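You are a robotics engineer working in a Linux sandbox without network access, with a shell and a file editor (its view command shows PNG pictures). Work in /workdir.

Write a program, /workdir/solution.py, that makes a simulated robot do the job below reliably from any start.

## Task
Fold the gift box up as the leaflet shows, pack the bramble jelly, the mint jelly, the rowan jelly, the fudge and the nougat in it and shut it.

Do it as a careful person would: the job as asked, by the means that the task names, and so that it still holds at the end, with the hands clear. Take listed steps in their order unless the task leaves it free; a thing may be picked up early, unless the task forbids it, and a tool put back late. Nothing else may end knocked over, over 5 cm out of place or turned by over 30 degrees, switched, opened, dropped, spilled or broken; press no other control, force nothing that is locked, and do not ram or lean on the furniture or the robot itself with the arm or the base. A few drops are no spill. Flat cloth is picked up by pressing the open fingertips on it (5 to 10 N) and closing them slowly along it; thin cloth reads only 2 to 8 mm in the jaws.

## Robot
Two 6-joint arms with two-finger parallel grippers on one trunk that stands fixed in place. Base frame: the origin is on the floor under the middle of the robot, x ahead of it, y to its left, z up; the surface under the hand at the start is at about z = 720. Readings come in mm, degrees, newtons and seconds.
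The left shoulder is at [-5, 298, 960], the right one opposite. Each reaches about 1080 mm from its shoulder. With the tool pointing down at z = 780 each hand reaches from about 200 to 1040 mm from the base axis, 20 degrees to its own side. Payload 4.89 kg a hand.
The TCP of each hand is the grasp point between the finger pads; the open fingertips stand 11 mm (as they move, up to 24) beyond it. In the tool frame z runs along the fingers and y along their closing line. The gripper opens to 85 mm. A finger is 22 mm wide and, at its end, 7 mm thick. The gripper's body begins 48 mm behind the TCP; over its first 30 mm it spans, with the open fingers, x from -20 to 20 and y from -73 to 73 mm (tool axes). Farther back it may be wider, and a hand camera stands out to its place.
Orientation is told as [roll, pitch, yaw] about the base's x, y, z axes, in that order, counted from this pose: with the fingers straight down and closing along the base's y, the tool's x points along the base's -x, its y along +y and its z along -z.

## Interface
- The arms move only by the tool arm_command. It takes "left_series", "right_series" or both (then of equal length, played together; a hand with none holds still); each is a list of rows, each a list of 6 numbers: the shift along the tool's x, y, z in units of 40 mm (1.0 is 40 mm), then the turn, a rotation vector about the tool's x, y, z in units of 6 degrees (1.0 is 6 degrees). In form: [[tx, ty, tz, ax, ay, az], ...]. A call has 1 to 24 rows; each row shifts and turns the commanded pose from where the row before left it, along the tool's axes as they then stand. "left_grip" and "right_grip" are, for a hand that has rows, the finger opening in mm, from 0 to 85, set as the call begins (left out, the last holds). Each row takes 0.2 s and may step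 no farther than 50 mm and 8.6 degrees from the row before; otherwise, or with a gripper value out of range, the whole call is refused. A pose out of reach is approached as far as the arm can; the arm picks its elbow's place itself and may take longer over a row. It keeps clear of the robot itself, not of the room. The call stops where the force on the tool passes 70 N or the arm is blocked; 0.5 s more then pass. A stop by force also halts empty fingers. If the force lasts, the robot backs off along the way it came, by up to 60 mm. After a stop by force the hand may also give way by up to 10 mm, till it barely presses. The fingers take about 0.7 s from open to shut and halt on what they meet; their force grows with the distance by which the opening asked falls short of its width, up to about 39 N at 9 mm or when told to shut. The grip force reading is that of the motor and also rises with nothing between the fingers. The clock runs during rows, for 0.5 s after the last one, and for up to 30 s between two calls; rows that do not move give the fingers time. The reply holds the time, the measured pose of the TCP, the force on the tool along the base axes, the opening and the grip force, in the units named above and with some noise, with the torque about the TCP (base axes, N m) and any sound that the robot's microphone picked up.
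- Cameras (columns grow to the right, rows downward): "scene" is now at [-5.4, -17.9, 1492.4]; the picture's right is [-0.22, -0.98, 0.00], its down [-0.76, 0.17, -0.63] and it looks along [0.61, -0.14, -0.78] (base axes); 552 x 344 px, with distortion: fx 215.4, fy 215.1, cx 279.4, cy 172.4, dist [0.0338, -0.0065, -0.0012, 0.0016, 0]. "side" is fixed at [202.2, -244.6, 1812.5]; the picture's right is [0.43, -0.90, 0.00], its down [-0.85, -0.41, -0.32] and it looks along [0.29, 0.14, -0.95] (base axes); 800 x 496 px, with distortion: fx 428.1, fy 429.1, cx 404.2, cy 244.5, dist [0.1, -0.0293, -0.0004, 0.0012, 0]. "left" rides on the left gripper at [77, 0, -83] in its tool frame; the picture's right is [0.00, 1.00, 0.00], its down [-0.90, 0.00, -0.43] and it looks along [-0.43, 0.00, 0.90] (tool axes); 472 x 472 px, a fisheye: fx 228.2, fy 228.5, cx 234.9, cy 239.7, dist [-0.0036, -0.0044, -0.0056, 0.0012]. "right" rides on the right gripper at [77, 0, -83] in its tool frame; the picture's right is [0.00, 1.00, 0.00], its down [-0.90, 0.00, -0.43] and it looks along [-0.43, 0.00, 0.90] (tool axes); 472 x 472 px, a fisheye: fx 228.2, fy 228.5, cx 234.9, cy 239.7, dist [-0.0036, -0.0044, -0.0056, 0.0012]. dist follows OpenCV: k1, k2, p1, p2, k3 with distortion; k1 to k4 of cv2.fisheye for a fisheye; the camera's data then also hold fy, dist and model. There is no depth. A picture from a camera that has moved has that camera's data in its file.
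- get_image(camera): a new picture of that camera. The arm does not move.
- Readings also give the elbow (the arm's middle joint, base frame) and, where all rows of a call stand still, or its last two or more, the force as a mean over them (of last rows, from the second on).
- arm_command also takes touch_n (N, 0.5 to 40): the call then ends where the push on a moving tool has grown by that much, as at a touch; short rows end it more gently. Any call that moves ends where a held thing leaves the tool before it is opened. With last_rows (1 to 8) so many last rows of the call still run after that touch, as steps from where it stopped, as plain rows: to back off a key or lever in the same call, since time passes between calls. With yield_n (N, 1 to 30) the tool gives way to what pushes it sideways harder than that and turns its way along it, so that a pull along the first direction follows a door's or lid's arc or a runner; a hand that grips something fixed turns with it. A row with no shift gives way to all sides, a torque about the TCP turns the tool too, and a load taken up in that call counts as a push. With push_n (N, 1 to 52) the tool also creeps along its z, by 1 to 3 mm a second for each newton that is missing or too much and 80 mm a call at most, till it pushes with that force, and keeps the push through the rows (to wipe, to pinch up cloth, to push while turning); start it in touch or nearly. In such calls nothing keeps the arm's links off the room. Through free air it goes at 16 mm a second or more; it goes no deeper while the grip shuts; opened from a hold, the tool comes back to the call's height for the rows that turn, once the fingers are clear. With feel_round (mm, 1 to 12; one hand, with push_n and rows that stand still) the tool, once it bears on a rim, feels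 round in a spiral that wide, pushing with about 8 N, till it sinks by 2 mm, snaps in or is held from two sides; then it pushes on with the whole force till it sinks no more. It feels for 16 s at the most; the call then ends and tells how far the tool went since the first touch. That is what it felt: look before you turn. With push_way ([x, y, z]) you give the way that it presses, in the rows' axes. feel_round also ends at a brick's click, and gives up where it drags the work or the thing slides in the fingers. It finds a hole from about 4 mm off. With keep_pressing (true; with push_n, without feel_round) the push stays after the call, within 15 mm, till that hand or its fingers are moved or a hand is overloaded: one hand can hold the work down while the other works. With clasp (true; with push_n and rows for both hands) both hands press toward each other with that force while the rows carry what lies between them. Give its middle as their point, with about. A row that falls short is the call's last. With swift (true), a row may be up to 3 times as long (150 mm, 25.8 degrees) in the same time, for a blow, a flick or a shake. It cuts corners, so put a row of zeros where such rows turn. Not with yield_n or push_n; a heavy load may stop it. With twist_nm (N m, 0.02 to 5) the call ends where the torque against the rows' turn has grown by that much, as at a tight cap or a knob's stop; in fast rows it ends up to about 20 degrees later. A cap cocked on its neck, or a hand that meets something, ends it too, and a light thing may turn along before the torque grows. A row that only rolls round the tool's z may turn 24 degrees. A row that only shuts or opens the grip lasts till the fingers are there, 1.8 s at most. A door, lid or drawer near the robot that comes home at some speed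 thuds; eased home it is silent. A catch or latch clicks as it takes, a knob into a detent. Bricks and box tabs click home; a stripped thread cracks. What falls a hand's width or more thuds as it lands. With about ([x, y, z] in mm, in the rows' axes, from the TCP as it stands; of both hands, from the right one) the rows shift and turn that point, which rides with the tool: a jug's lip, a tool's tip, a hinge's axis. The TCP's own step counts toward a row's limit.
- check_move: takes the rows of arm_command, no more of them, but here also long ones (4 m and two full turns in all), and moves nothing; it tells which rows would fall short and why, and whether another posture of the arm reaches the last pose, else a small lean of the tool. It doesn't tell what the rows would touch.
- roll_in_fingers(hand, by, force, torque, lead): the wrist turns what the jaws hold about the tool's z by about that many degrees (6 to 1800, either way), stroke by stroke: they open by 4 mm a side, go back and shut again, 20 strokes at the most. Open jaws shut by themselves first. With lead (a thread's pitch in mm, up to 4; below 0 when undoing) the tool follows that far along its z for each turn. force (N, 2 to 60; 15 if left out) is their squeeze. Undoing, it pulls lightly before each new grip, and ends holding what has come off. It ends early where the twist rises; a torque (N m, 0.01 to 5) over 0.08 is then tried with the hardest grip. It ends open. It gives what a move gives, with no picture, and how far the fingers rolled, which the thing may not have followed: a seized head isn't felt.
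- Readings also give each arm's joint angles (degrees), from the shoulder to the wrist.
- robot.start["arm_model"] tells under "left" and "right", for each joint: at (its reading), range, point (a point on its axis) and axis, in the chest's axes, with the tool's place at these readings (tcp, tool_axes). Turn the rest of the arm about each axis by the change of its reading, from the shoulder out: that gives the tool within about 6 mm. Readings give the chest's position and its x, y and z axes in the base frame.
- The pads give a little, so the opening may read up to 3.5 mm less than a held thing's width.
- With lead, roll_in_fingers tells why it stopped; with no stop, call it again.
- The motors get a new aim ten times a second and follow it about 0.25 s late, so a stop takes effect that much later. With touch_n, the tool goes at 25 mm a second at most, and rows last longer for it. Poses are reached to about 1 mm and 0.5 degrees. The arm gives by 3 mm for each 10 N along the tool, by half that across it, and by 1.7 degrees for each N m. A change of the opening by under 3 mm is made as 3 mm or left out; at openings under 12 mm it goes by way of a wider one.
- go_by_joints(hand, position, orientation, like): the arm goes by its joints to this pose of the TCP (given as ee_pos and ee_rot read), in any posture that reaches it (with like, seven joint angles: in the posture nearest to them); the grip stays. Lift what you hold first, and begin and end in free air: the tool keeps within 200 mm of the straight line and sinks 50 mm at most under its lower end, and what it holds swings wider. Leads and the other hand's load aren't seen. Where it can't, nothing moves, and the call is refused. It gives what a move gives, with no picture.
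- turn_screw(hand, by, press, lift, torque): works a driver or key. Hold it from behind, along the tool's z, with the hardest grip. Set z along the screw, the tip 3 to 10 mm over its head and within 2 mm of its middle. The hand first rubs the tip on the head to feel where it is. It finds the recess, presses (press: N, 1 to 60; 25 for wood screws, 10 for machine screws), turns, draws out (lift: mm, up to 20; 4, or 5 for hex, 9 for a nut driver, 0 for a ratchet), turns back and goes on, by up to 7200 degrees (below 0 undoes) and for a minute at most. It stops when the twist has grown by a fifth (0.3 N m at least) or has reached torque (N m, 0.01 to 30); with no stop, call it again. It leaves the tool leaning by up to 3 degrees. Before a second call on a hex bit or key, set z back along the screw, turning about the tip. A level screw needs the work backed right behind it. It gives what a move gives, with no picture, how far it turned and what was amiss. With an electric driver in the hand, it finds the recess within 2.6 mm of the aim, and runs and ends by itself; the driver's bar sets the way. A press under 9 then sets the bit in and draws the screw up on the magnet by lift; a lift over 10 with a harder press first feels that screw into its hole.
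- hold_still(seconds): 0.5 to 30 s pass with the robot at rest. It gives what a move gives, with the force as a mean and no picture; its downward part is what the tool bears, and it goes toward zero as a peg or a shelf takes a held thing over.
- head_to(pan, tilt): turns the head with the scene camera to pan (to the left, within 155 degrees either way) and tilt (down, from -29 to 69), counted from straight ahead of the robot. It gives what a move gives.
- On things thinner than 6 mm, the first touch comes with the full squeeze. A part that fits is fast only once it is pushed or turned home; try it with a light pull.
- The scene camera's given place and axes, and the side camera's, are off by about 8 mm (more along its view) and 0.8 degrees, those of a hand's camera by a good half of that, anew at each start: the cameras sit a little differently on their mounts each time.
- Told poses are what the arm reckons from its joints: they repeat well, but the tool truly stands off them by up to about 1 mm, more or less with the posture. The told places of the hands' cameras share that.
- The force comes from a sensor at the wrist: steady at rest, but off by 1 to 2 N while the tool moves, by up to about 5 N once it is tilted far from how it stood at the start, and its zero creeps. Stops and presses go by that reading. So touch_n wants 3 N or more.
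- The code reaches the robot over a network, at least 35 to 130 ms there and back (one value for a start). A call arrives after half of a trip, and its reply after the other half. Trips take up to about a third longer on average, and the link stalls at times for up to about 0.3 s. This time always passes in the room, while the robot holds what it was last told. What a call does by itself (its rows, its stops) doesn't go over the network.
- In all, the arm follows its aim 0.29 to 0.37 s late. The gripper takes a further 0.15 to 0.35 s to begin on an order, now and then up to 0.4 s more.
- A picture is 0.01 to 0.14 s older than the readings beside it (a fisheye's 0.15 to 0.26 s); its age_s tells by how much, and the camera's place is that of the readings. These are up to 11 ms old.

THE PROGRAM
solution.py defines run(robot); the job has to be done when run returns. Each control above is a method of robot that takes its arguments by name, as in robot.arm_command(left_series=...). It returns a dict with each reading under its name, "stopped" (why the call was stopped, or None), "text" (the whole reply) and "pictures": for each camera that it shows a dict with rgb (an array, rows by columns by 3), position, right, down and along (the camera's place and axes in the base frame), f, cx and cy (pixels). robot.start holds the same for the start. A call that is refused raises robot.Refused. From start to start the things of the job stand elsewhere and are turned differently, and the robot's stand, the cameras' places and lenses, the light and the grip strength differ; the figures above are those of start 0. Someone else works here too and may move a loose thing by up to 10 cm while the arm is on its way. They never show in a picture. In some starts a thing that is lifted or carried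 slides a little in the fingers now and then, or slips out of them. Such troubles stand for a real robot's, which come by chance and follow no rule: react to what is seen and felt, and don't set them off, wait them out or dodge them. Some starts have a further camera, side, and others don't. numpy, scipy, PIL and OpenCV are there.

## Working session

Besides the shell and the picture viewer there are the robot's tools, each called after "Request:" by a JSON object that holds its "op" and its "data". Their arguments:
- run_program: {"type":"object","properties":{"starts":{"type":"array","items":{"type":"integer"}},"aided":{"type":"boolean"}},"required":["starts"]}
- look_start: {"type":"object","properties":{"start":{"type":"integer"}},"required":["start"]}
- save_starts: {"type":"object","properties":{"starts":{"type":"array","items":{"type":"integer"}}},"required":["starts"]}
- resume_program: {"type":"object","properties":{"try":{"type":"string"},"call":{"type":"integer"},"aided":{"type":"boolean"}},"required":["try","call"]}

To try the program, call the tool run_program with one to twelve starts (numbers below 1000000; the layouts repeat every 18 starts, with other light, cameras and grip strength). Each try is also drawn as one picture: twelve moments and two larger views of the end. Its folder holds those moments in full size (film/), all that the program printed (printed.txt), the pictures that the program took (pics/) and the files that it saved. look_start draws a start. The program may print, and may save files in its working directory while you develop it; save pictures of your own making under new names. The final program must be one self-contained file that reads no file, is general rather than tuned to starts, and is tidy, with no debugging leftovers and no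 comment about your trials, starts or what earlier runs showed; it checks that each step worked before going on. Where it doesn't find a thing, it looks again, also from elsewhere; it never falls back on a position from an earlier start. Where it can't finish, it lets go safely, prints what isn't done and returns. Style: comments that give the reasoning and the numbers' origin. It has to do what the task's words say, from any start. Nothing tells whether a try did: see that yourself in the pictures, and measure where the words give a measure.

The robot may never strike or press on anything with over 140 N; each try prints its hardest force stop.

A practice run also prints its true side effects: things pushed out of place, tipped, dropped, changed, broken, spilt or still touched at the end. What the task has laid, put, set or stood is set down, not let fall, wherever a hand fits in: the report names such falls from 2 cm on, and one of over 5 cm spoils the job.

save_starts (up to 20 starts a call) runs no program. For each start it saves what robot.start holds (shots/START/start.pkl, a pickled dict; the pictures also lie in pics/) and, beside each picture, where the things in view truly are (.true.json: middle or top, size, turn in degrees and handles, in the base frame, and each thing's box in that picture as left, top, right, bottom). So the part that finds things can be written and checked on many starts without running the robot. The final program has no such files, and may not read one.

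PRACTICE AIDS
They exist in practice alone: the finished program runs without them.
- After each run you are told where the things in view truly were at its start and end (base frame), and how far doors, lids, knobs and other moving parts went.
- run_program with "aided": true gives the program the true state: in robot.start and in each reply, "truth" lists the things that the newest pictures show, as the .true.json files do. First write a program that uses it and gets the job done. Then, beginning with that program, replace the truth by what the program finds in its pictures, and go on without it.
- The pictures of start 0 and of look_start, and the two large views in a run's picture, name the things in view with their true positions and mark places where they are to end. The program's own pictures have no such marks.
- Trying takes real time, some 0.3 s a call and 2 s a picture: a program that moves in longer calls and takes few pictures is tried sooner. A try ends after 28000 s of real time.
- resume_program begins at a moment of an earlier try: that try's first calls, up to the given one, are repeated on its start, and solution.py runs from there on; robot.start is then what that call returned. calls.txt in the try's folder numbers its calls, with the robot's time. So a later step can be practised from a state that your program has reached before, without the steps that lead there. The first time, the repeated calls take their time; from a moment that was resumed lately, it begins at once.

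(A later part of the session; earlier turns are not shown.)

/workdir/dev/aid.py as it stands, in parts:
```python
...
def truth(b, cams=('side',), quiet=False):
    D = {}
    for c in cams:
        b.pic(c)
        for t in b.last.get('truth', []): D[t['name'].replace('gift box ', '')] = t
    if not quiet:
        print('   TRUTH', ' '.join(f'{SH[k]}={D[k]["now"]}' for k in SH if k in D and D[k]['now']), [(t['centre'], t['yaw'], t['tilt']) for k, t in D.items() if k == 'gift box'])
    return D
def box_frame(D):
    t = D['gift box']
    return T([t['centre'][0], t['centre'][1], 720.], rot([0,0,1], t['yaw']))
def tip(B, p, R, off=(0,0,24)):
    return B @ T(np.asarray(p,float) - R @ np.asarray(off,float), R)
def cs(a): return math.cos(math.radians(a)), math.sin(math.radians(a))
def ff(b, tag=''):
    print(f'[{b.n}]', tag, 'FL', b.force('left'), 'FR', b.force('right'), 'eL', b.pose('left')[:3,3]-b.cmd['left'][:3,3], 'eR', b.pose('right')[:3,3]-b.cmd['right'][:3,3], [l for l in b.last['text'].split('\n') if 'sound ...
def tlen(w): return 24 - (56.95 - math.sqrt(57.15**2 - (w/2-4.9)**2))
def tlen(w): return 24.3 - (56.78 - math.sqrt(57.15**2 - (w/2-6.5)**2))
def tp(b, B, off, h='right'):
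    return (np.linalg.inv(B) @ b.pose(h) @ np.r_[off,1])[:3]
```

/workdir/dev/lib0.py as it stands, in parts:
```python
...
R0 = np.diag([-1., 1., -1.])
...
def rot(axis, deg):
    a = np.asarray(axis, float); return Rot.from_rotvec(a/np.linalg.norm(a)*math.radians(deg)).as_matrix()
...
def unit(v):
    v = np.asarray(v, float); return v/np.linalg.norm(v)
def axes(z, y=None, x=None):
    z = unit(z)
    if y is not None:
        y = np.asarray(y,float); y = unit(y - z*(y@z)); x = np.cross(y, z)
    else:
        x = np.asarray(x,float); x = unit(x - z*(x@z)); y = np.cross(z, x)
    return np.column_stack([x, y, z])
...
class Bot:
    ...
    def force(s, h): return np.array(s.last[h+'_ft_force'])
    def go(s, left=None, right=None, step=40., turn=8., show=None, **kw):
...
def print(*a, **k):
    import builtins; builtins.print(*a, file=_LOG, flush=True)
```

```bash
cd /workdir; cat > dev/e2.py <<'EOF'
def run(robot):
    b = Bot(robot)
    D = truth(b); B = box_frame(D)
    RL = rot([1,0,0], -35) @ R0
    Ry = rot([0,0,1],90)@R0   # tool y along -x
    def Rr(al): return rot([0,1,0],-al)@Ry
    w=85; off=(0,43.5,10.4); Y=-15
    b.go(left=tip(B,[-10,45,100],RL), right=tip(B,[-155,Y,100],Rr(3),off), left_grip=0, right_grip=w)
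    b.go(left=tip(B,[-10,45,15],RL), right=tip(B,[-155,Y,10],Rr(3),off))
    b.go(left=tip(B,[-10,45,-7],RL), right=tip(B,[-153,Y,-1.5],Rr(3),off), step=3); ff(b,'press table')
    B = box_frame(truth(b,('right',)))
    push=6; r=51.3-push
    b.go(right=[tip(B,[-96.5-r,Y,-1.5],Rr(3),off)]*3, step=2); ff(b,'push')
    for z,al in ((2,3),(4,6),(6,12),(7.5,20),(8.5,28),(9,38)):
        b.go(right=tip(B,[-96.5-r,Y,z],Rr(al),off)); print(z,al,tp(b,B,off), b.force('right'), b.last['right_grip_width'])
        D=truth(b,('right',))
    for x,z in ((-138,9),(-135,9),(-130,9),(-120,10),(-145,8),(-110,15),(-140,10),(-98,22),(-135,15),(-90,35),(-125,20),(-75,35),(-120,30),(-62,22),(-115,20)):
        b.go(right=tip(B,[x,Y,z],Rr(38),off), step=4);  print(x,z,tp(b,B,off), b.force('right'), b.last['right_grip_width'])
        D=truth(b,('right',))
        if D['left side']['now']<3: break
EOF
cat dev/lib0.py dev/aid.py dev/e2.py > solution.py
```

```text
(no output)
```

Request:
{"op": "run_program", "data": {"starts": [13], "aided": true}}

```text
start 13: the program ran to its end; ended at 18 s after 20 calls; force stops 0; side effects: gift box is still touched; picture: runs/011_start13/film.png
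truly, at the start (base frame, mm): gift box middle [712.0, -84.0, 721.0], turned -2.0 degrees; bramble jelly middle [566.0, -392.0, 741.0], turned 47.0 degrees; gift box inside top [712.0, -83.0, 723.0], turned -2.0 degrees; mint jelly middle [852.0, -454.0, 741.0], turned -39.0 degrees; rowan jelly middle [759.0, -348.0, 741.0], turned 115.0 degrees; fudge middle [606.0, 310.0, 732.0], turned -125.0 degrees; nougat middle [900.0, 342.0, 732.0], turned 74.0 degrees; gift box left lid wing middle [608.0, 142.0, 721.0], turned to 0.0 degrees (shut 90.0, open 0.0); gift box left back ear middle [594.0, 31.0, 721.0], turned to 0.0 degrees (shut 90.0, open 0.0); gift box lid middle [720.0, 135.0, 721.0], turned to 0.0 degrees (shut 90.0, open 0.0); gift box back wall middle [716.0, 28.0, 721.0], turned to -0.0 degrees (shut 90.0, open 0.0); gift box left side middle [590.0, -80.0, 721.0], turned to 0.0 degrees (shut 90.0, open 0.0); gift box left front ear middle [586.0, -193.0, 721.0], turned to -0.0 degrees (shut 90.0, open 0.0); gift box inner wall middle [706.0, -254.0, 721.0], turned to -0.0 degrees (shut 90.0, open 0.0); gift box lid flap middle [723.0, 237.0, 721.0], turned to 0.0 degrees (shut 90.0, open 0.0); gift box wall top middle [707.0, -226.0, 721.0], turned to -0.0 degrees (shut 90.0, open 0.0)
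truly, at the end (base frame, mm): gift box middle [716.0, -84.0, 721.0], turned -1.0 degrees; bramble jelly middle [566.0, -392.0, 741.0], turned 47.0 degrees; gift box inside top [716.0, -82.0, 723.0], turned -1.0 degrees; mint jelly middle [852.0, -454.0, 741.0], turned -39.0 degrees; rowan jelly middle [759.0, -348.0, 741.0], turned 115.0 degrees; fudge middle [606.0, 310.0, 732.0], turned -125.0 degrees; nougat middle [900.0, 342.0, 732.0], turned 74.0 degrees; gift box left side middle [594.0, -81.0, 722.0], turned to 0.2 degrees (shut 90.0, open 0.0); gift box back wall middle [718.0, 28.0, 722.0], turned to 0.0 degrees (shut 90.0, open 0.0); gift box left front ear middle [591.0, -194.0, 722.0], turned to 0.0 degrees (shut 90.0, open 0.0); gift box left back ear middle [596.0, 30.0, 722.0], turned to 0.0 degrees (shut 90.0, open 0.0); gift box right back ear middle [840.0, 25.0, 722.0], turned to 0.0 degrees (shut 90.0, open 0.0); gift box right side middle [838.0, -87.0, 722.0], turned to 0.0 degrees (shut 90.0, open 0.0); gift box front wall middle [713.0, -196.0, 722.0], turned to 0.0 degrees (shut 90.0, open 0.0); gift box lid middle [721.0, 135.0, 722.0], turned to -0.0 degrees (shut 90.0, open 0.0); gift box wall top middle [713.0, -225.0, 722.0], turned to -0.0 degrees (shut 90.0, open 0.0)
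truly, parts that move: gift box left lid wing turns from 90 (shut) to 0 (open) degrees: 0 at the start, 0 to 0 on the way, 0 at the end; gift box left back ear turns from 90 (shut) to 0 (open) degrees: 0 at the start, 0 to 0 on the way, 0 at the end; gift box lid turns from 90 (shut) to 0 (open) degrees: 0 at the start, 0 to 0 on the way, -0 at the end; gift box back wall turns from 90 (shut) to 0 (open) degrees: -0 at the start, -0 to -0 on the way, 0 at the end; gift box left side turns from 90 (shut) to 0 (open) degrees: 0 at the start, 0 to 7.4 on the way, 0.2 at the end; gift box left front ear turns from 90 (shut) to 0 (open) degrees: -0 at the start, -0 to -0 on the way, 0 at the end; gift box inner wall turns from 90 (shut) to 0 (open) degrees: -0 at the start, -0 to -0 on the way, -0 at the end; gift box lid flap turns from 90 (shut) to 0 (open) degrees: 0 at the start, 0 to 0 on the way, 0 at the end
```

```bash
cd /workdir; d=$(ls -d runs/* | tail -1); echo $d; cat $d/log.txt
```

```text
runs/011_start13
   TRUTH  [([712.0, -84.0, 721.0], -2.0, 0)]
[4] press table FL [-7.9  3.  26.4] FR [-0.5  0.   3.1] eL [ 0.   0.3 11.4] eR [0.4 0.2 1.9] []
   TRUTH  [([712.0, -85.0, 721.0], -2.0, 0)]
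[6] push FL [-2.7  2.8 24.7] FR [-9.3 -0.5  4. ] eL [ 2.   0.4 11.6] eR [-3.  -0.6  1.5] []
2 3 [-144.3  -15.9    0.9] [-8.2 -1.8  0. ] 85.5
   TRUTH LS=0.8 [([715.0, -84.0, 721.0], -1.0, 0)]
4 6 [-144.   -15.9    3.5] [-6.6 -0.7 -0.9] 85.5
   TRUTH LS=3.3 [([716.0, -84.0, 721.0], -1.0, 0)]
6 12 [-143.3  -16.     5.4] [-3.9 -0.5 -1.6] 85.1
   TRUTH LS=5.5 [([716.0, -84.0, 721.0], -1.0, 0)]
7.5 20 [-143.1  -16.     7.2] [-4.1 -0.6 -2. ] 85.1
   TRUTH LS=7.1 [([716.0, -84.0, 721.0], -1.0, 0)]
8.5 28 [-142.7  -15.9    8.6] [-2.7 -0.3 -1.9] 85.1
   TRUTH LS=7.4 [([716.0, -84.0, 721.0], -1.0, 0)]
9 38 [-141.1  -15.9    9.1] [ 0.8 -0.4 -0.4] 85.1
   TRUTH LS=0.2 [([716.0, -84.0, 721.0], -1.0, 0)]
-138 9 [-137.7  -15.7    9. ] [ 0.3 -1.7 -0.2] 85.1
   TRUTH LS=0.2 [([716.0, -84.0, 721.0], -1.0, 0)]
```

```bash
cd /workdir; cat > dev/e2.py <<'EOF'
def run(robot):
    b = Bot(robot)
    D = truth(b); B = box_frame(D)
    RL = rot([1,0,0], -35) @ R0
    w=60; h=w/2+2.4; Y=-10
    def two(p1,p2):
        # (x,z) of the leading tip corners of the -y finger and the +y finger
        dx,dz=p2[0]-p1[0],p2[1]-p1[1]; dy=math.sqrt(4*h*h-dx*dx-dz*dz)
        R=axes([0,0,-1],y=[dx,dy,dz]); yv=unit([dx,dy,dz]); zv=unit(np.array([0,0,-1.])-yv*(-yv[2])); R=np.column_stack([np.cross(yv,zv),yv,zv])
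        return tip(B,[(p1[0]+p2[0])/2,Y,(p1[1]+p2[1])/2],R,(-11,0,tlen(w)))
    def rep(tag):
        print(tag, tp(b,B,(-11,-h,tlen(w))), tp(b,B,(-11,h,tlen(w))), b.force('right'), b.last['right_grip_width'], 'L', b.force('left'))
        return truth(b,('right',))
    b.go(left=tip(B,[-10,45,100],RL), right=two((-155,100),(-158,100)), left_grip=0, right_grip=w)
    b.go(left=tip(B,[-10,45,15],RL), right=two((-155,10),(-158,10)))
    b.go(left=tip(B,[-10,45,-7],RL), right=two((-153,-2),(-158,0)), step=3); ff(b,'press table')
    B = box_frame(truth(b,('right',)))
    x=-141
    b.go(right=[two((x,-2),(x-9,0))]*3, step=2); rep('push')
    b.go(right=two((x+.5,10),(x-9,1)), step=2); rep('lift')
    b.go(right=two((x-3,10),(x+.5,1.5)), step=2); rep('over')
    b.go(right=two((x-9,10),(x+.5,2)), step=2); rep('over2')
    b.go(right=two((x-9,2),(x+.5,2)), step=2); rep('level')
    b.go(right=two((x,2),(x,2)), step=2); rep('both')
    def arc(a):
        r=51.3-np.interp(a,[0,50,80],[6,6,1]); c,s=cs(a); p=(-96.5-r*c,r*s-7+np.interp(a,[0,50],[2,4]))
        return two(p,p)
    for aa in ((14,17,20),(23,26,30),(35,40,45),(50,55,60),(68,75,82,90)):
        b.go(right=[arc(a) for a in aa], step=3); D=rep(aa)
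        if D['left side']['now']<3: return
    for x,z in ((-140,35),(-96,38),(-85,36),(-130,36),(-85,36),(-72,30),(-125,36),(-72,30),(-64,20),(-72,30),(-115,36),(-72,30),(-64,20),(-58,10),(-72,30),(-115,36)):
        b.go(right=two((x,z),(x,z)), step=4);  D=rep((x,z))
EOF
cat dev/lib0.py dev/aid.py dev/e2.py > solution.py
```

```text
(no output)
```

Request:
{"op": "run_program", "data": {"starts": [13], "aided": true}}

```text
start 13: the program ran to its end; ended at 19 s after 19 calls; force stops 0; side effects: gift box is still touched; picture: runs/012_start13/film.png
truly, at the start (base frame, mm): gift box middle [712.0, -84.0, 721.0], turned -2.0 degrees; bramble jelly middle [566.0, -392.0, 741.0], turned 47.0 degrees; gift box inside top [712.0, -83.0, 723.0], turned -2.0 degrees; mint jelly middle [852.0, -454.0, 741.0], turned -39.0 degrees; rowan jelly middle [759.0, -348.0, 741.0], turned 115.0 degrees; fudge middle [606.0, 310.0, 732.0], turned -125.0 degrees; nougat middle [900.0, 342.0, 732.0], turned 74.0 degrees; gift box left lid wing middle [608.0, 142.0, 721.0], turned to 0.0 degrees (shut 90.0, open 0.0); gift box left back ear middle [594.0, 31.0, 721.0], turned to 0.0 degrees (shut 90.0, open 0.0); gift box lid middle [720.0, 135.0, 721.0], turned to 0.0 degrees (shut 90.0, open 0.0); gift box back wall middle [716.0, 28.0, 721.0], turned to -0.0 degrees (shut 90.0, open 0.0); gift box left side middle [590.0, -80.0, 721.0], turned to 0.0 degrees (shut 90.0, open 0.0); gift box left front ear middle [586.0, -193.0, 721.0], turned to -0.0 degrees (shut 90.0, open 0.0); gift box inner wall middle [706.0, -254.0, 721.0], turned to -0.0 degrees (shut 90.0, open 0.0); gift box lid flap middle [723.0, 237.0, 721.0], turned to 0.0 degrees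 (shut 90.0, open 0.0); gift box wall top middle [707.0, -226.0, 721.0], turned to -0.0 degrees (shut 90.0, open 0.0)
truly, at the end (base frame, mm): gift box middle [716.0, -84.0, 721.0], turned -1.0 degrees; bramble jelly middle [566.0, -392.0, 741.0], turned 47.0 degrees; gift box inside top [716.0, -82.0, 723.0], turned -1.0 degrees; mint jelly middle [852.0, -454.0, 741.0], turned -39.0 degrees; rowan jelly middle [759.0, -348.0, 741.0], turned 115.0 degrees; fudge middle [606.0, 310.0, 732.0], turned -125.0 degrees; nougat middle [900.0, 342.0, 732.0], turned 74.0 degrees; gift box left side middle [594.0, -81.0, 721.0], turned to -0.0 degrees (shut 90.0, open 0.0); gift box back wall middle [718.0, 28.0, 722.0], turned to 0.0 degrees (shut 90.0, open 0.0); gift box left front ear middle [592.0, -194.0, 722.0], turned to 0.0 degrees (shut 90.0, open 0.0); gift box left back ear middle [596.0, 30.0, 722.0], turned to 0.1 degrees (shut 90.0, open 0.0); gift box right back ear middle [840.0, 25.0, 722.0], turned to 0.0 degrees (shut 90.0, open 0.0); gift box right side middle [838.0, -86.0, 722.0], turned to 0.0 degrees (shut 90.0, open 0.0); gift box lid middle [721.0, 135.0, 722.0], turned to -0.0 degrees (shut 90.0, open 0.0); gift box front wall middle [714.0, -196.0, 722.0], turned to 0.0 degrees (shut 90.0, open 0.0); gift box left lid wing middle [609.0, 141.0, 722.0], turned to 0.0 degrees (shut 90.0, open 0.0)
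truly, parts that move: gift box left lid wing turns from 90 (shut) to 0 (open) degrees: 0 at the start, 0 to 0 on the way, 0 at the end; gift box left back ear turns from 90 (shut) to 0 (open) degrees: 0 at the start, 0 to 0.1 on the way, 0.1 at the end; gift box lid turns from 90 (shut) to 0 (open) degrees: 0 at the start, 0 to 0 on the way, -0 at the end; gift box back wall turns from 90 (shut) to 0 (open) degrees: -0 at the start, -0 to -0 on the way, 0 at the end; gift box left side turns from 90 (shut) to 0 (open) degrees: 0 at the start, 0 to 8.6 on the way, -0 at the end; gift box left front ear turns from 90 (shut) to 0 (open) degrees: -0 at the start, -0 to -0 on the way, 0 at the end; gift box inner wall turns from 90 (shut) to 0 (open) degrees: -0 at the start, -0 to -0 on the way, -0 at the end; gift box lid flap turns from 90 (shut) to 0 (open) degrees: 0 at the start, 0 to 0 on the way, 0 at the end
```

```bash
cd /workdir; d=$(ls -d runs/* | tail -1); echo $d; cat $d/log.txt
```

```text
runs/012_start13
   TRUTH  [([712.0, -84.0, 721.0], -2.0, 0)]
[4] press table FL [-7.6  2.3 26.8] FR [0.1 0.6 4. ] eL [ 0.   0.  11.4] eR [0.  0.7 1.3] []
   TRUTH  [([712.0, -84.0, 721.0], -2.0, 0)]
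push [-144.2  -42.9   -1. ] [-152.5   21.4    0.7] [-9.7 -1.6  5.3] 60.7 L [-2.4  2.7 24.8]
   TRUTH  [([715.0, -84.0, 721.0], -1.0, 0)]
lift [-142.6  -42.     8.1] [-151.5   21.6   -0.4] [-5.1 -1.5 -1.2] 60.3 L [-1.5  3.4 24.8]
   TRUTH LS=8.6 [([716.0, -84.0, 721.0], -1.0, 0)]
over [-146.9  -41.6    9.3] [-143.9   22.6    0.6] [-9.8 -1.   2. ] 59.9 L [-0.7  2.9 24.2]
   TRUTH  [([716.0, -84.0, 721.0], -1.0, 0)]
over2 [-152.3  -41.4    9.3] [-143.3   22.2    1. ] [-6.7  0.6  0.2] 60.3 L [-0.3  2.7 24.4]
   TRUTH LS=0.3 [([716.0, -84.0, 721.0], -1.0, 0)]
level [-149.5  -41.1    1.6] [-139.8   22.9    1.8] [-1.9 -0.4  3.9] 60.7 L [-0.3  2.8 24.2]
   TRUTH LBE=0.1 [([716.0, -84.0, 721.0], -1.0, 0)]
both [-140.8  -41.7    1.8] [-140.6   23.1    1.9] [-0.5  1.   4.5] 60.7 L [-0.5  2.5 24.2]
   TRUTH LBE=0.1 [([716.0, -84.0, 721.0], -1.0, 0)]
(14, 17, 20) [-138.3  -42.7    9.8] [-138.1   22.1    9.8] [0.2 0.2 0. ] 60.3 L [-0.4  2.8 24.6]
   TRUTH LBE=0.1 [([716.0, -84.0, 721.0], -1.0, 0)]
```

```bash
cd /workdir; python3 - <<'EOF'
s=open('dev/e2.py').read()
s=s.replace("left=tip(B,[-10,45,-7],RL)","left=tip(B,[-14,45,-7],RL)")
s=s.replace("b.go(right=two((x-3,10),(x+.5,1.5)), step=2); rep('over')","b.go(right=two((x+.5,10),(x+1.5,1.5)), step=2); rep('over')")
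s=s.replace("b.go(right=two((x-9,10),(x+.5,2)), step=2)","b.go(right=two((x-9,10),(x+1.5,2)), step=2)")
s=s.replace("b.go(right=two((x-9,2),(x+.5,2)), step=2)","b.go(right=two((x-9,2),(x+1.5,2)), step=2)")
open('dev/e2.py','w').write(s)
EOF
cat dev/lib0.py dev/aid.py dev/e2.py > solution.py
```

```text
(no output)
```

Request:
{"op": "run_program", "data": {"starts": [13], "aided": true}}

```text
start 13: the program ran to its end; ended at 71 s after 59 calls; force stops 0; side effects: gift box is still touched; picture: runs/013_start13/film.png
truly, at the start (base frame, mm): gift box middle [712.0, -84.0, 721.0], turned -2.0 degrees; bramble jelly middle [566.0, -392.0, 741.0], turned 47.0 degrees; gift box inside top [712.0, -83.0, 723.0], turned -2.0 degrees; mint jelly middle [852.0, -454.0, 741.0], turned -39.0 degrees; rowan jelly middle [759.0, -348.0, 741.0], turned 115.0 degrees; fudge middle [606.0, 310.0, 732.0], turned -125.0 degrees; nougat middle [900.0, 342.0, 732.0], turned 74.0 degrees; gift box left lid wing middle [608.0, 142.0, 721.0], turned to 0.0 degrees (shut 90.0, open 0.0); gift box left back ear middle [594.0, 31.0, 721.0], turned to 0.0 degrees (shut 90.0, open 0.0); gift box lid middle [720.0, 135.0, 721.0], turned to 0.0 degrees (shut 90.0, open 0.0); gift box back wall middle [716.0, 28.0, 721.0], turned to -0.0 degrees (shut 90.0, open 0.0); gift box left side middle [590.0, -80.0, 721.0], turned to 0.0 degrees (shut 90.0, open 0.0); gift box left front ear middle [586.0, -193.0, 721.0], turned to -0.0 degrees (shut 90.0, open 0.0); gift box inner wall middle [706.0, -254.0, 721.0], turned to -0.0 degrees (shut 90.0, open 0.0); gift box lid flap middle [723.0, 237.0, 721.0], turned to 0.0 degrees (shut 90.0, open 0.0); gift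 box wall top middle [707.0, -226.0, 721.0], turned to -0.0 degrees (shut 90.0, open 0.0)
truly, at the end (base frame, mm): gift box middle [799.0, -30.0, 721.0], turned 31.0 degrees; bramble jelly middle [566.0, -392.0, 741.0], turned 47.0 degrees; gift box inside top [798.0, -29.0, 723.0], turned 31.0 degrees; mint jelly middle [852.0, -454.0, 741.0], turned -39.0 degrees; rowan jelly middle [759.0, -348.0, 741.0], turned 115.0 degrees; fudge middle [606.0, 310.0, 732.0], turned -125.0 degrees; nougat middle [900.0, 342.0, 732.0], turned 74.0 degrees; gift box left side middle [699.0, -91.0, 737.0], turned to 38.2 degrees (shut 90.0, open 0.0); gift box left back ear middle [641.0, 5.0, 737.0], turned to 0.0 degrees (shut 90.0, open 0.0); gift box back wall middle [741.0, 66.0, 721.0], turned to 0.0 degrees (shut 90.0, open 0.0); gift box left front ear middle [757.0, -187.0, 737.0], turned to 0.0 degrees (shut 90.0, open 0.0); gift box left lid wing middle [588.0, 102.0, 722.0], turned to 0.0 degrees (shut 90.0, open 0.0); gift box lid middle [685.0, 157.0, 721.0], turned to -0.0 degrees (shut 90.0, open 0.0); gift box front wall middle [857.0, -126.0, 722.0], turned to 0.0 degrees (shut 90.0, open 0.0); gift box right side middle [903.0, 33.0, 722.0], turned to 0.0 degrees (shut 90.0, open 0.0); gift box right back ear middle [845.0, 128.0, 722.0], turned to 0.0 degrees (shut 90.0, open 0.0)
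truly, parts that move: gift box left lid wing turns from 90 (shut) to 0 (open) degrees: 0 at the start, 0 to 0 on the way, 0 at the end; gift box left back ear turns from 90 (shut) to 0 (open) degrees: 0 at the start, 0 to 0 on the way, 0 at the end; gift box lid turns from 90 (shut) to 0 (open) degrees: 0 at the start, 0 to 0 on the way, -0 at the end; gift box back wall turns from 90 (shut) to 0 (open) degrees: -0 at the start, -0 to -0 on the way, 0 at the end; gift box left side turns from 90 (shut) to 0 (open) degrees: 0 at the start, 0 to 105.8 on the way, 38.2 at the end; gift box left front ear turns from 90 (shut) to 0 (open) degrees: -0 at the start, -0 to -0 on the way, 0 at the end; gift box inner wall turns from 90 (shut) to 0 (open) degrees: -0 at the start, -0 to -0 on the way, -0 at the end; gift box lid flap turns from 90 (shut) to 0 (open) degrees: 0 at the start, 0 to 0 on the way, 0 at the end
```

```bash
cd /workdir; d=$(ls -d runs/* | tail -1); echo $d; cat $d/log.txt
```

```text
runs/013_start13
   TRUTH  [([712.0, -84.0, 721.0], -2.0, 0)]
[4] press table FL [-2.3  2.2 25.1] FR [-0.2  0.3  3.7] eL [ 1.8 -0.  11.4] eR [0.  0.3 1. ] []
   TRUTH  [([712.0, -84.0, 721.0], -2.0, 0)]
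push [-145.3  -42.5   -1. ] [-153.4   21.8    0.6] [-13.   -1.9   7.9] 61.0 L [ 0.5  2.9 23.9]
   TRUTH  [([714.0, -84.0, 721.0], -2.0, 0)]
lift [-143.8  -42.7    8.1] [-152.5   21.    -0.7] [-8.1 -3.3 -1.3] 60.3 L [ 1.3  3.1 24.3]
   TRUTH LS=10.0 [([714.0, -84.0, 721.0], -1.0, 0)]
over [-144.3  -42.2    8.1] [-144.2   22.    -0.6] [-11.8  -2.3   1.4] 59.9 L [ 2.   3.  23.8]
   TRUTH LS=9.7 [([715.0, -84.0, 721.0], -1.0, 0)]
over2 [-154.2  -41.2    7.5] [-144.5   22.4   -0.5] [-11.8   0.3   0.4] 59.9 L [ 3.   2.9 23.9]
   TRUTH LS=9.8 [([715.0, -84.0, 721.0], -1.0, 0)]
level [-153.9  -41.3   -0.3] [-144.    22.7   -0.5] [-11.6   1.6  -0.3] 59.9 L [ 3.7  2.2 23.6]
   TRUTH LS=10.1 [([715.0, -84.0, 721.0], -1.0, 0)]
both [-143.3  -42.3   -0.2] [-143.7   22.5   -0.6] [-8.2 -0.5 -1.9] 59.9 L [ 3.8  2.4 23.5]
   TRUTH LS=9.9 [([715.0, -84.0, 721.0], -1.0, 0)]
(14, 17, 20) [-141.3  -42.2    8.7] [-141.7   22.6    8.5] [-6.   0.2 -2.7] 59.9 L [ 3.5  2.4 24.1]
   TRUTH LS=20.5 [([715.0, -84.0, 721.0], -1.0, 0)]
(23, 26, 30) [-137.7  -42.1   16.3] [-138.    22.7   16.2] [-6.6 -0.5 -1.8] 59.9 L [ 3.7  2.4 23.9]
   TRUTH LS=30.1 [([715.0, -84.0, 721.0], -1.0, 0)]
(35, 40, 45) [-130.1  -41.8   27.3] [-130.4   23.    27.3] [-4.5 -0.8 -1.5] 59.9 L [ 3.4  2.3 24.1]
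   TRUTH LS=45.4 [([715.0, -84.0, 721.0], -1.0, 0)]
(50, 55, 60) [-121.2  -42.1   35.6] [-121.3   22.7   35.6] [-3.4 -0.5 -2.3] 59.9 L [ 3.4  2.2 23.8]
   TRUTH LS=58.6 [([715.0, -84.0, 721.0], -1.0, 0)]
(68, 75, 82, 90) [-97.6 -42.   45.8] [-97.8  22.8  45.8] [-4.  -0.4 -0.9] 59.9 L [ 3.2  2.3 23.9]
   TRUTH LS=87.1 [([715.0, -84.0, 721.0], -1.0, 0)]
(-140, 35) [-139.4  -42.1   34.9] [-139.3   22.7   35.1] [ 0.5 -0.6  0.3] 60.3 L [ 3.1  2.4 23.9]
   TRUTH LS=43.1 [([715.0, -84.0, 721.0], -1.0, 0)]
(-96, 38) [-92.5 -41.3  49.8] [-92.5  23.5  49.8] [-3.  -0.2 26. ] 64.0 L [ 4.4  1.8 22.8]
   TRUTH LS=91.5 [([715.0, -84.0, 721.0], -1.0, 0)]
(-85, 36) [-79.9 -41.6  47.8] [-79.9  23.2  48.1] [ 2.8 -0.5 25.1] 64.4 L [ 3.9  1.9 23.1]
   TRUTH LS=105.8 [([715.0, -84.0, 721.0], -1.0, 0)]
STOPPED stopped in row 12 (right hand): the held thing left the tool; the commanded pose is now the measured one
(-130, 36) [-128.9  -41.    36.2] [-129.3   23.8   36.3] [-2.4  1.3  2.7] 60.3 L [-0.9  0.8  3.9]
   TRUTH LS=44.5 [([716.0, -84.0, 721.0], -1.0, 0)]
(-85, 36) [-84.2 -43.3  35.4] [-83.7  21.5  35.2] [ 0.  -0.3  0.5] 59.9 L [-0.1  1.9  4.3]
   TRUTH LS=40.8 [([732.0, -81.0, 721.0], 3.0, 0)]
(-72, 30) [-70.9 -43.3  29.6] [-70.4  21.5  29.4] [-0.2 -0.4  0.8] 59.9 L [-0.5  1.9  4. ]
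   TRUTH LS=40.8 [([732.0, -81.0, 721.0], 3.0, 0)]
(-125, 36) [-124.1  -43.2   35. ] [-123.8   21.6   34.8] [ 0.  -0.3  0.1] 59.9 L [-0.9  1.8  4.1]
   TRUTH LS=40.5 [([732.0, -81.0, 721.0], 3.0, 0)]
(-72, 30) [-71.  -43.5  29.2] [-70.5  21.3  29. ] [-1.   0.   1.7] 60.3 L [0.2 2.6 4.7]
   TRUTH LS=32.7 [([758.0, -68.0, 721.0], 12.0, 0)]
(-64, 20) [-63.1 -43.8  20.1] [-62.7  21.   19.9] [-0.5 -0.2  1.5] 59.9 L [0.1 2.6 4.9]
   TRUTH LS=21.6 [([758.0, -68.0, 721.0], 12.0, 0)]
(-72, 30) [-71.3 -43.5  28.9] [-71.   21.3  28.7] [ 0.5 -0.4  0. ] 59.9 L [0.  2.5 4.9]
   TRUTH LS=32.4 [([758.0, -68.0, 721.0], 12.0, 0)]
(-115, 36) [-113.8  -43.    34.5] [-113.4   21.8   34.3] [ 0.3 -0.2  0.5] 59.9 L [-0.1  2.5  4.6]
   TRUTH LS=39.4 [([758.0, -68.0, 721.0], 12.0, 0)]
(-72, 30) [-72.7 -42.7  30.6] [-72.7  22.1  30.7] [-5.5 -0.1  4.5] 61.0 L [1.1 1.7 4.4]
   TRUTH LS=39.9 [([781.0, -57.0, 721.0], 18.0, 0)]
(-64, 20) [-63.9 -43.   20.3] [-63.9  21.8  20.3] [-4.  -0.1  3.7] 62.2 L [1.  2.1 4.3]
   TRUTH LS=29.1 [([792.0, -42.0, 721.0], 26.0, 0)]
(-58, 10) [-58.  -43.4  10.5] [-57.9  21.4  10.5] [-4.1 -0.7  3.6] 62.5 L [0.9 2.7 4.3]
   TRUTH LS=20.1 [([799.0, -30.0, 721.0], 31.0, 0)]
(-72, 30) [-71.4 -43.6  29.5] [-71.1  21.2  29.3] [0.  0.2 0.3] 59.9 L [0.4 2.2 4.4]
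   TRUTH LS=38.2 [([799.0, -30.0, 721.0], 31.0, 0)]
(-115, 36) [-114.   -43.1   34.9] [-113.6   21.7   34.8] [0.7 0.  0.5] 59.9 L [0.2 2.4 4.7]
   TRUTH LS=38.2 [([799.0, -30.0, 721.0], 31.0, 0)]
```

```bash
cd /workdir; cat runs/013_start13/calls.txt | sed -n 24,30p; cat > dev/e2.py <<'EOF'
def run(robot):
    b = Bot(robot)
    D = truth(b,('right',)); B = box_frame(D)
    w=60; h=w/2+2.4; Y=-10
    def P(a,r=40):
        c,s=cs(a); return tip(B,[-96.5-r*c-3*s,Y,3+r*s-3*c],R0,(-11,0,tlen(w)))
    cur=[88]
    def to(a):
        n=max(1,int(abs(a-cur[0])/5)); b.go(right=[P(v) for v in np.linspace(cur[0],a,n+1)[1:]]); cur[0]=a
        D=truth(b,('right',),True); p=tp(b,B,(-11,0,tlen(w))); F=b.force('right'); r=p-[-96.5,0,3]
        print(a,'t',b.last['time_s'],'LS',D['left side']['now'],'F',F,'M %.0f'%(r[0]*F[2]-r[2]*F[0]), D['gift box']['centre'])
    b.go(right=tip(B,[-102,Y,44],R0,(-11,0,tlen(w))))
    for a in (85,75,65,55,45,35): to(a)
    robot.hold_still(seconds=10); to(35)
    for a in (60,90,105,120,105,90,75,60,45): to(a)
    for a in (90,120,150,135,120,105,90,75,60): to(a)
    to(150); robot.hold_still(seconds=15); to(150)
    for a in (120,90,60): to(a)
    for a in (150,170,150,120,90,60): to(a)
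    robot.hold_still(seconds=20); to(60)
EOF
cat dev/lib0.py dev/aid.py dev/e2.py > solution.py
```

```text
24 24.4 s arm_command
25 24.5 s get_image
26 27.8 s arm_command
27 27.8 s get_image
28 31.1 s arm_command
29 31.2 s get_image
30 34.3 s arm_command
```

Request:
{"op": "resume_program", "data": {"try": "013_start13", "call": 27, "aided": true}}

```text
start 13: the program ran to its end; ended at 144 s after 79 calls; force stops 0; side effects: gift box is still touched; picture: runs/014_start13/film.png
truly, at the start (base frame, mm): gift box middle [712.0, -84.0, 721.0], turned -2.0 degrees; bramble jelly middle [566.0, -392.0, 741.0], turned 47.0 degrees; gift box inside top [712.0, -83.0, 723.0], turned -2.0 degrees; mint jelly middle [852.0, -454.0, 741.0], turned -39.0 degrees; rowan jelly middle [759.0, -348.0, 741.0], turned 115.0 degrees; fudge middle [606.0, 310.0, 732.0], turned -125.0 degrees; nougat middle [900.0, 342.0, 732.0], turned 74.0 degrees; gift box left lid wing middle [608.0, 142.0, 721.0], turned to 0.0 degrees (shut 90.0, open 0.0); gift box left back ear middle [594.0, 31.0, 721.0], turned to 0.0 degrees (shut 90.0, open 0.0); gift box lid middle [720.0, 135.0, 721.0], turned to 0.0 degrees (shut 90.0, open 0.0); gift box back wall middle [716.0, 28.0, 721.0], turned to -0.0 degrees (shut 90.0, open 0.0); gift box left side middle [590.0, -80.0, 721.0], turned to 0.0 degrees (shut 90.0, open 0.0); gift box left front ear middle [586.0, -193.0, 721.0], turned to -0.0 degrees (shut 90.0, open 0.0); gift box inner wall middle [706.0, -254.0, 721.0], turned to -0.0 degrees (shut 90.0, open 0.0); gift box lid flap middle [723.0, 237.0, 721.0], turned to 0.0 degrees (shut 90.0, open 0.0); gift box wall top middle [707.0, -226.0,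 721.0], turned to -0.0 degrees (shut 90.0, open 0.0)
truly, at the end (base frame, mm): gift box middle [715.0, -84.0, 721.0], turned -1.0 degrees; bramble jelly middle [566.0, -392.0, 741.0], turned 47.0 degrees; gift box inside top [715.0, -82.0, 723.0], turned -1.0 degrees; mint jelly middle [852.0, -454.0, 741.0], turned -39.0 degrees; rowan jelly middle [759.0, -348.0, 741.0], turned 115.0 degrees; fudge middle [606.0, 310.0, 732.0], turned -125.0 degrees; nougat middle [900.0, 342.0, 732.0], turned 74.0 degrees; gift box left side middle [618.0, -82.0, 747.0], turned to 88.7 degrees (shut 90.0, open 0.0); gift box back wall middle [717.0, 28.0, 721.0], turned to 0.0 degrees (shut 90.0, open 0.0); gift box left front ear middle [601.0, -190.0, 747.0], turned to -31.9 degrees (shut 90.0, open 0.0); gift box left back ear middle [605.0, 25.0, 747.0], turned to -31.9 degrees (shut 90.0, open 0.0); gift box right back ear middle [839.0, 26.0, 722.0], turned to 0.0 degrees (shut 90.0, open 0.0); gift box right side middle [837.0, -86.0, 722.0], turned to 0.0 degrees (shut 90.0, open 0.0); gift box lid middle [719.0, 135.0, 721.0], turned to -0.0 degrees (shut 90.0, open 0.0); gift box front wall middle [713.0, -196.0, 721.0], turned to -0.0 degrees (shut 90.0, open 0.0); gift box wall top middle [713.0, -225.0, 721.0], turned to -0.0 degrees (shut 90.0, open 0.0)
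truly, parts that move: gift box left lid wing turns from 90 (shut) to 0 (open) degrees: 0 at the start, 0 to 0 on the way, 0 at the end; gift box left back ear turns from 90 (shut) to 0 (open) degrees: 0 at the start, -58 to 0 on the way, -31.9 at the end; gift box lid turns from 90 (shut) to 0 (open) degrees: 0 at the start, 0 to 0 on the way, -0 at the end; gift box back wall turns from 90 (shut) to 0 (open) degrees: -0 at the start, -0 to -0 on the way, 0 at the end; gift box left side turns from 90 (shut) to 0 (open) degrees: 0 at the start, 0 to 155.8 on the way, 88.7 at the end; gift box left front ear turns from 90 (shut) to 0 (open) degrees: -0 at the start, -58.1 to -0 on the way, -31.9 at the end; gift box inner wall turns from 90 (shut) to 0 (open) degrees: -0 at the start, -0 to -0 on the way, -0 at the end; gift box lid flap turns from 90 (shut) to 0 (open) degrees: 0 at the start, 0 to 0 on the way, 0 at the end
```

```bash
cd /workdir; d=$(ls -d runs/* | tail -1); echo $d; cat $d/log.txt
```

```text
runs/014_start13
   TRUTH LS=87.1 [([715.0, -84.0, 721.0], -1.0, 0)]
85 t 30.0 LS 85.5 F [-2.9  1.1  1.8] M 110 [715.0, -84.0, 721.0]
75 t 31.3 LS 77.5 F [-2.   0.3  0.4] M 74 [715.0, -84.0, 721.0]
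65 t 32.6 LS 70.8 F [-1.5 -0.2  1.4] M 30 [715.0, -84.0, 721.0]
55 t 33.9 LS 63.0 F [-1.4  0.6  1.3] M 14 [715.0, -84.0, 721.0]
45 t 35.2 LS 57.0 F [-1.3 -0.3  1.6] M -10 [715.0, -84.0, 721.0]
35 t 36.5 LS 51.1 F [ 0.1 -0.1  0.1] M -5 [715.0, -84.0, 721.0]
35 t 48.3 LS 51.1 F [-0.9 -0.7  0. ] M 20 [715.0, -84.0, 721.0]
60 t 50.2 LS 67.3 F [-2.  -0.4 -0.8] M 86 [715.0, -84.0, 721.0]
90 t 52.3 LS 89.0 F [-3.1 -0.4 -1.2] M 129 [715.0, -84.0, 721.0]
105 t 53.8 LS 102.0 F [-4.4 -1.2 -0.8] M 170 [715.0, -84.0, 721.0]
120 t 55.4 LS 116.0 F [-4.1 -1.6  0.9] M 169 [715.0, -84.0, 721.0]
105 t 56.9 LS 103.3 F [-1.9  0.  -0.2] M 76 [715.0, -84.0, 721.0]
90 t 58.4 LS 90.4 F [-1.   0.5 -0.6] M 43 [715.0, -84.0, 721.0]
75 t 59.9 LS 77.9 F [-0.8  0.4  0.4] M 27 [715.0, -84.0, 721.0]
60 t 61.4 LS 67.7 F [-0.5 -0.4  0.6] M 5 [715.0, -84.0, 721.0]
45 t 62.9 LS 59.3 F [ 0.3 -0.3  0.3] M -17 [715.0, -84.0, 721.0]
90 t 65.6 LS 89.8 F [-1.8 -0.5 -0.1] M 74 [715.0, -84.0, 721.0]
120 t 67.7 LS 116.1 F [-4.   1.2  0.6] M 161 [715.0, -84.0, 721.0]
150 t 69.8 LS 140.3 F [-7.8  0.7  6.4] M 419 [715.0, -84.0, 721.0]
135 t 71.3 LS 130.5 F [-1.7 -0.3  1.4] M 93 [715.0, -84.0, 721.0]
120 t 72.8 LS 117.0 F [-1.2  0.4  0.7] M 58 [715.0, -84.0, 721.0]
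105 t 75.2 LS 104.4 F [-0.9 -0.9  1.1] M 47 [715.0, -84.0, 721.0]
90 t 76.8 LS 91.4 F [-0.4  0.4 -0.3] M 17 [715.0, -84.0, 721.0]
75 t 78.3 LS 79.8 F [ 0.1 -0.2 -0.2] M -2 [715.0, -84.0, 721.0]
60 t 79.8 LS 73.4 F [0.3 0.  0.3] M -16 [715.0, -84.0, 721.0]
150 t 84.3 LS 141.6 F [-7.9 -0.6  6.4] M 423 [715.0, -84.0, 721.0]
150 t 101.1 LS 142.5 F [-5.6 -0.5  5. ] M 316 [715.0, -84.0, 721.0]
120 t 103.2 LS 117.8 F [-1.   0.   1.3] M 62 [715.0, -84.0, 721.0]
90 t 105.3 LS 91.7 F [ 0.  -0.1 -0.5] M 0 [715.0, -84.0, 721.0]
60 t 107.3 LS 85.0 F [0.3 0.1 0. ] M -10 [715.0, -84.0, 721.0]
150 t 111.8 LS 142.1 F [-6.3 -0.3  6. ] M 364 [715.0, -84.0, 721.0]
170 t 113.6 LS 155.8 F [-9.2  1.  14.8] M 739 [715.0, -84.0, 721.0]
150 t 115.3 LS 145.6 F [-0.2  0.7  2. ] M 76 [715.0, -84.0, 721.0]
STOPPED stopped in row 2 (right hand): the held thing left the tool; the commanded pose is now the measured one
120 t 116.6 LS 140.7 F [-1.1  0.4  1.8] M 88 [715.0, -84.0, 721.0]
90 t 118.7 LS 88.7 F [-0.2  0.2  0.3] M 7 [715.0, -84.0, 721.0]
60 t 120.8 LS 88.7 F [ 0.2 -0.1  0. ] M -7 [715.0, -84.0, 721.0]
60 t 143.5 LS 88.7 F [0.2 0.  0.1] M -9 [715.0, -84.0, 721.0]
```

```bash
cd /workdir; python3 - <<'EOF'
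s=open('dev/e2.py').read()
s=s[:s.index("    for a in (85,75")]
s=s.replace("D['gift box']['centre'])","[D[k]['now'] for k in D if 'ear' in k and 'left' in k])")
s+='''    for k in range(3):
        to(128); to(40)
    for t in (5,10,30,60,120):
        to(128)
        while t>0: robot.hold_still(seconds=min(t,30)); t-=30
        to(128); to(45)
    robot.hold_still(seconds=30); to(45)
    robot.hold_still(seconds=30); to(45)
    for a in (132,136,140,145): to(a)
    to(45)
'''
open('dev/e2.py','w').write(s)
EOF
cat dev/lib0.py dev/aid.py dev/e2.py > solution.py
```

```text
(no output)
```

Request:
{"op": "resume_program", "data": {"try": "013_start13", "call": 27, "aided": true}}

```text
start 13: the program ran to its end; ended at 406 s after 69 calls; force stops 0; side effects: gift box is still touched; picture: runs/015_start13/film.png
truly, at the start (base frame, mm): gift box middle [712.0, -84.0, 721.0], turned -2.0 degrees; bramble jelly middle [566.0, -392.0, 741.0], turned 47.0 degrees; gift box inside top [712.0, -83.0, 723.0], turned -2.0 degrees; mint jelly middle [852.0, -454.0, 741.0], turned -39.0 degrees; rowan jelly middle [759.0, -348.0, 741.0], turned 115.0 degrees; fudge middle [606.0, 310.0, 732.0], turned -125.0 degrees; nougat middle [900.0, 342.0, 732.0], turned 74.0 degrees; gift box left lid wing middle [608.0, 142.0, 721.0], turned to 0.0 degrees (shut 90.0, open 0.0); gift box left back ear middle [594.0, 31.0, 721.0], turned to 0.0 degrees (shut 90.0, open 0.0); gift box lid middle [720.0, 135.0, 721.0], turned to 0.0 degrees (shut 90.0, open 0.0); gift box back wall middle [716.0, 28.0, 721.0], turned to -0.0 degrees (shut 90.0, open 0.0); gift box left side middle [590.0, -80.0, 721.0], turned to 0.0 degrees (shut 90.0, open 0.0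); gift box left front ear middle [586.0, -193.0, 721.0], turned to -0.0 degrees (shut 90.0, open 0.0); gift box inner wall middle [706.0, -254.0, 721.0], turned to -0.0 degrees (shut 90.0, open 0.0); gift box lid flap middle [723.0, 237.0, 721.0], turned to 0.0 degrees (shut 90.0, open 0.0); gift box wall top middle [707.0, -226.0, 721.0], turned to -0.0 degrees (shut 90.0, open 0.0)
truly, at the end (base frame, mm): gift box middle [715.0, -84.0, 721.0], turned -1.0 degrees; bramble jelly middle [566.0, -392.0, 741.0], turned 47.0 degrees; gift box inside top [715.0, -82.0, 723.0], turned -1.0 degrees; mint jelly middle [852.0, -454.0, 741.0], turned -39.0 degrees; rowan jelly middle [759.0, -348.0, 741.0], turned 115.0 degrees; fudge middle [606.0, 310.0, 732.0], turned -125.0 degrees; nougat middle [900.0, 342.0, 732.0], turned 74.0 degrees; gift box left side middle [613.0, -82.0, 747.0], turned to 78.8 degrees (shut 90.0, open 0.0); gift box back wall middle [717.0, 28.0, 721.0], turned to 0.0 degrees (shut 90.0, open 0.0); gift box left back ear middle [615.0, 29.0, 746.0], turned to -1.0 degrees (shut 90.0, open 0.0); gift box left front ear middle [611.0, -195.0, 746.0], turned to -1.0 degrees (shut 90.0, open 0.0); gift box right back ear middle [839.0, 26.0, 721.0], turned to 0.0 degrees (shut 90.0, open 0.0); gift box right side middle [837.0, -86.0, 722.0], turned to 0.0 degrees (shut 90.0, open 0.0); gift box lid middle [718.0, 135.0, 721.0], turned to -0.0 degrees (shut 90.0, open 0.0); gift box front wall middle [713.0, -196.0, 722.0], turned to -0.0 degrees (shut 90.0, open 0.0); gift box left lid wing middle [607.0, 140.0, 721.0], turned to 0.0 degrees (shut 90.0, open 0.0)
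truly, parts that move: gift box left lid wing turns from 90 (shut) to 0 (open) degrees: 0 at the start, 0 to 0 on the way, 0 at the end; gift box left back ear turns from 90 (shut) to 0 (open) degrees: 0 at the start, -5.3 to 0 on the way, -1 at the end; gift box lid turns from 90 (shut) to 0 (open) degrees: 0 at the start, 0 to 0 on the way, -0 at the end; gift box back wall turns from 90 (shut) to 0 (open) degrees: -0 at the start, -0 to -0 on the way, 0 at the end; gift box left side turns from 90 (shut) to 0 (open) degrees: 0 at the start, 0 to 137.5 on the way, 78.8 at the end; gift box left front ear turns from 90 (shut) to 0 (open) degrees: -0 at the start, -5.3 to -0 on the way, -1 at the end; gift box inner wall turns from 90 (shut) to 0 (open) degrees: -0 at the start, -0 to -0 on the way, -0 at the end; gift box lid flap turns from 90 (shut) to 0 (open) degrees: 0 at the start, 0 to 0 on the way, 0 at the end
```

```bash
cd /workdir; d=$(ls -d runs/* | tail -1); echo $d; cat $d/log.txt
```

```text
runs/015_start13
   TRUTH LS=87.1 [([715.0, -84.0, 721.0], -1.0, 0)]
128 t 31.4 LS 122.8 F [-2.8  1.3  2.2] M 149 [0.0, 0.0]
40 t 35.7 LS 62.6 F [ 0.4 -0.2  0.5] M -25 [0.0, 0.0]
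128 t 40.0 LS 123.3 F [-3.9  0.8  0.5] M 147 [0.0, 0.0]
40 t 44.4 LS 66.3 F [-0.1 -0.2  0.5] M -13 [0.0, 0.0]
128 t 48.7 LS 123.8 F [-3.3  1.5  1.5] M 149 [0.0, 0.0]
40 t 53.0 LS 68.6 F [ 0.1 -0.2  1.1] M -36 [0.0, 0.0]
128 t 57.3 LS 123.9 F [-3.3 -0.7  0.9] M 136 [0.0, 0.0]
128 t 64.0 LS 124.0 F [-2.9 -0.7  1.5] M 136 [0.0, 0.0]
45 t 68.1 LS 73.0 F [ 0.1 -0.7  0.8] M -26 [0.0, 0.0]
128 t 72.2 LS 124.0 F [-3.4 -0.1  0.7] M 134 [0.0, 0.0]
128 t 83.9 LS 124.1 F [-3.1 -0.1  0.7] M 124 [0.0, 0.0]
45 t 88.1 LS 73.4 F [0.3 0.  0.3] M -17 [0.0, 0.0]
128 t 92.2 LS 123.9 F [-3.  -0.9  0.7] M 121 [0.0, 0.0]
128 t 123.9 LS 124.0 F [-3.2 -0.8  0.4] M 121 [0.0, 0.0]
45 t 128.0 LS 73.4 F [0.2 0.1 0.2] M -11 [0.0, 0.0]
128 t 132.1 LS 124.6 F [-3.5 -0.4  1. ] M 146 [0.0, 0.0]
128 t 194.4 LS 124.7 F [-2.6 -0.5  1.1] M 117 [0.0, 0.0]
45 t 198.5 LS 73.8 F [-0.1 -0.1 -0.1] M 6 [0.0, 0.0]
128 t 202.7 LS 124.3 F [-3.5 -0.3  0.9] M 143 [0.0, 0.0]
128 t 326.2 LS 124.3 F [-2.6 -0.8  0.8] M 109 [0.0, 0.0]
45 t 330.3 LS 73.8 F [0.1 0.1 0. ] M -3 [0.0, 0.0]
45 t 362.0 LS 73.8 F [ 0.4 -0.2 -0.4] M 1 [0.0, 0.0]
45 t 393.7 LS 73.8 F [ 0.6 -0.3 -0.1] M -13 [0.0, 0.0]
132 t 398.0 LS 127.8 F [-4.1 -0.1 -0.1] M 135 [0.0, 0.0]
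136 t 399.1 LS 131.9 F [-2.6 -0.5  1.1] M 113 [0.0, 0.0]
140 t 400.2 LS 134.8 F [-3.6 -0.5  2.8] M 192 [-0.7, -0.7]
145 t 401.3 LS 137.5 F [-5.  -0.8  4. ] M 266 [-5.3, -5.3]
45 t 406.2 LS 78.8 F [-0.2 -0.4  0. ] M 6 [-1.0, -1.0]
```

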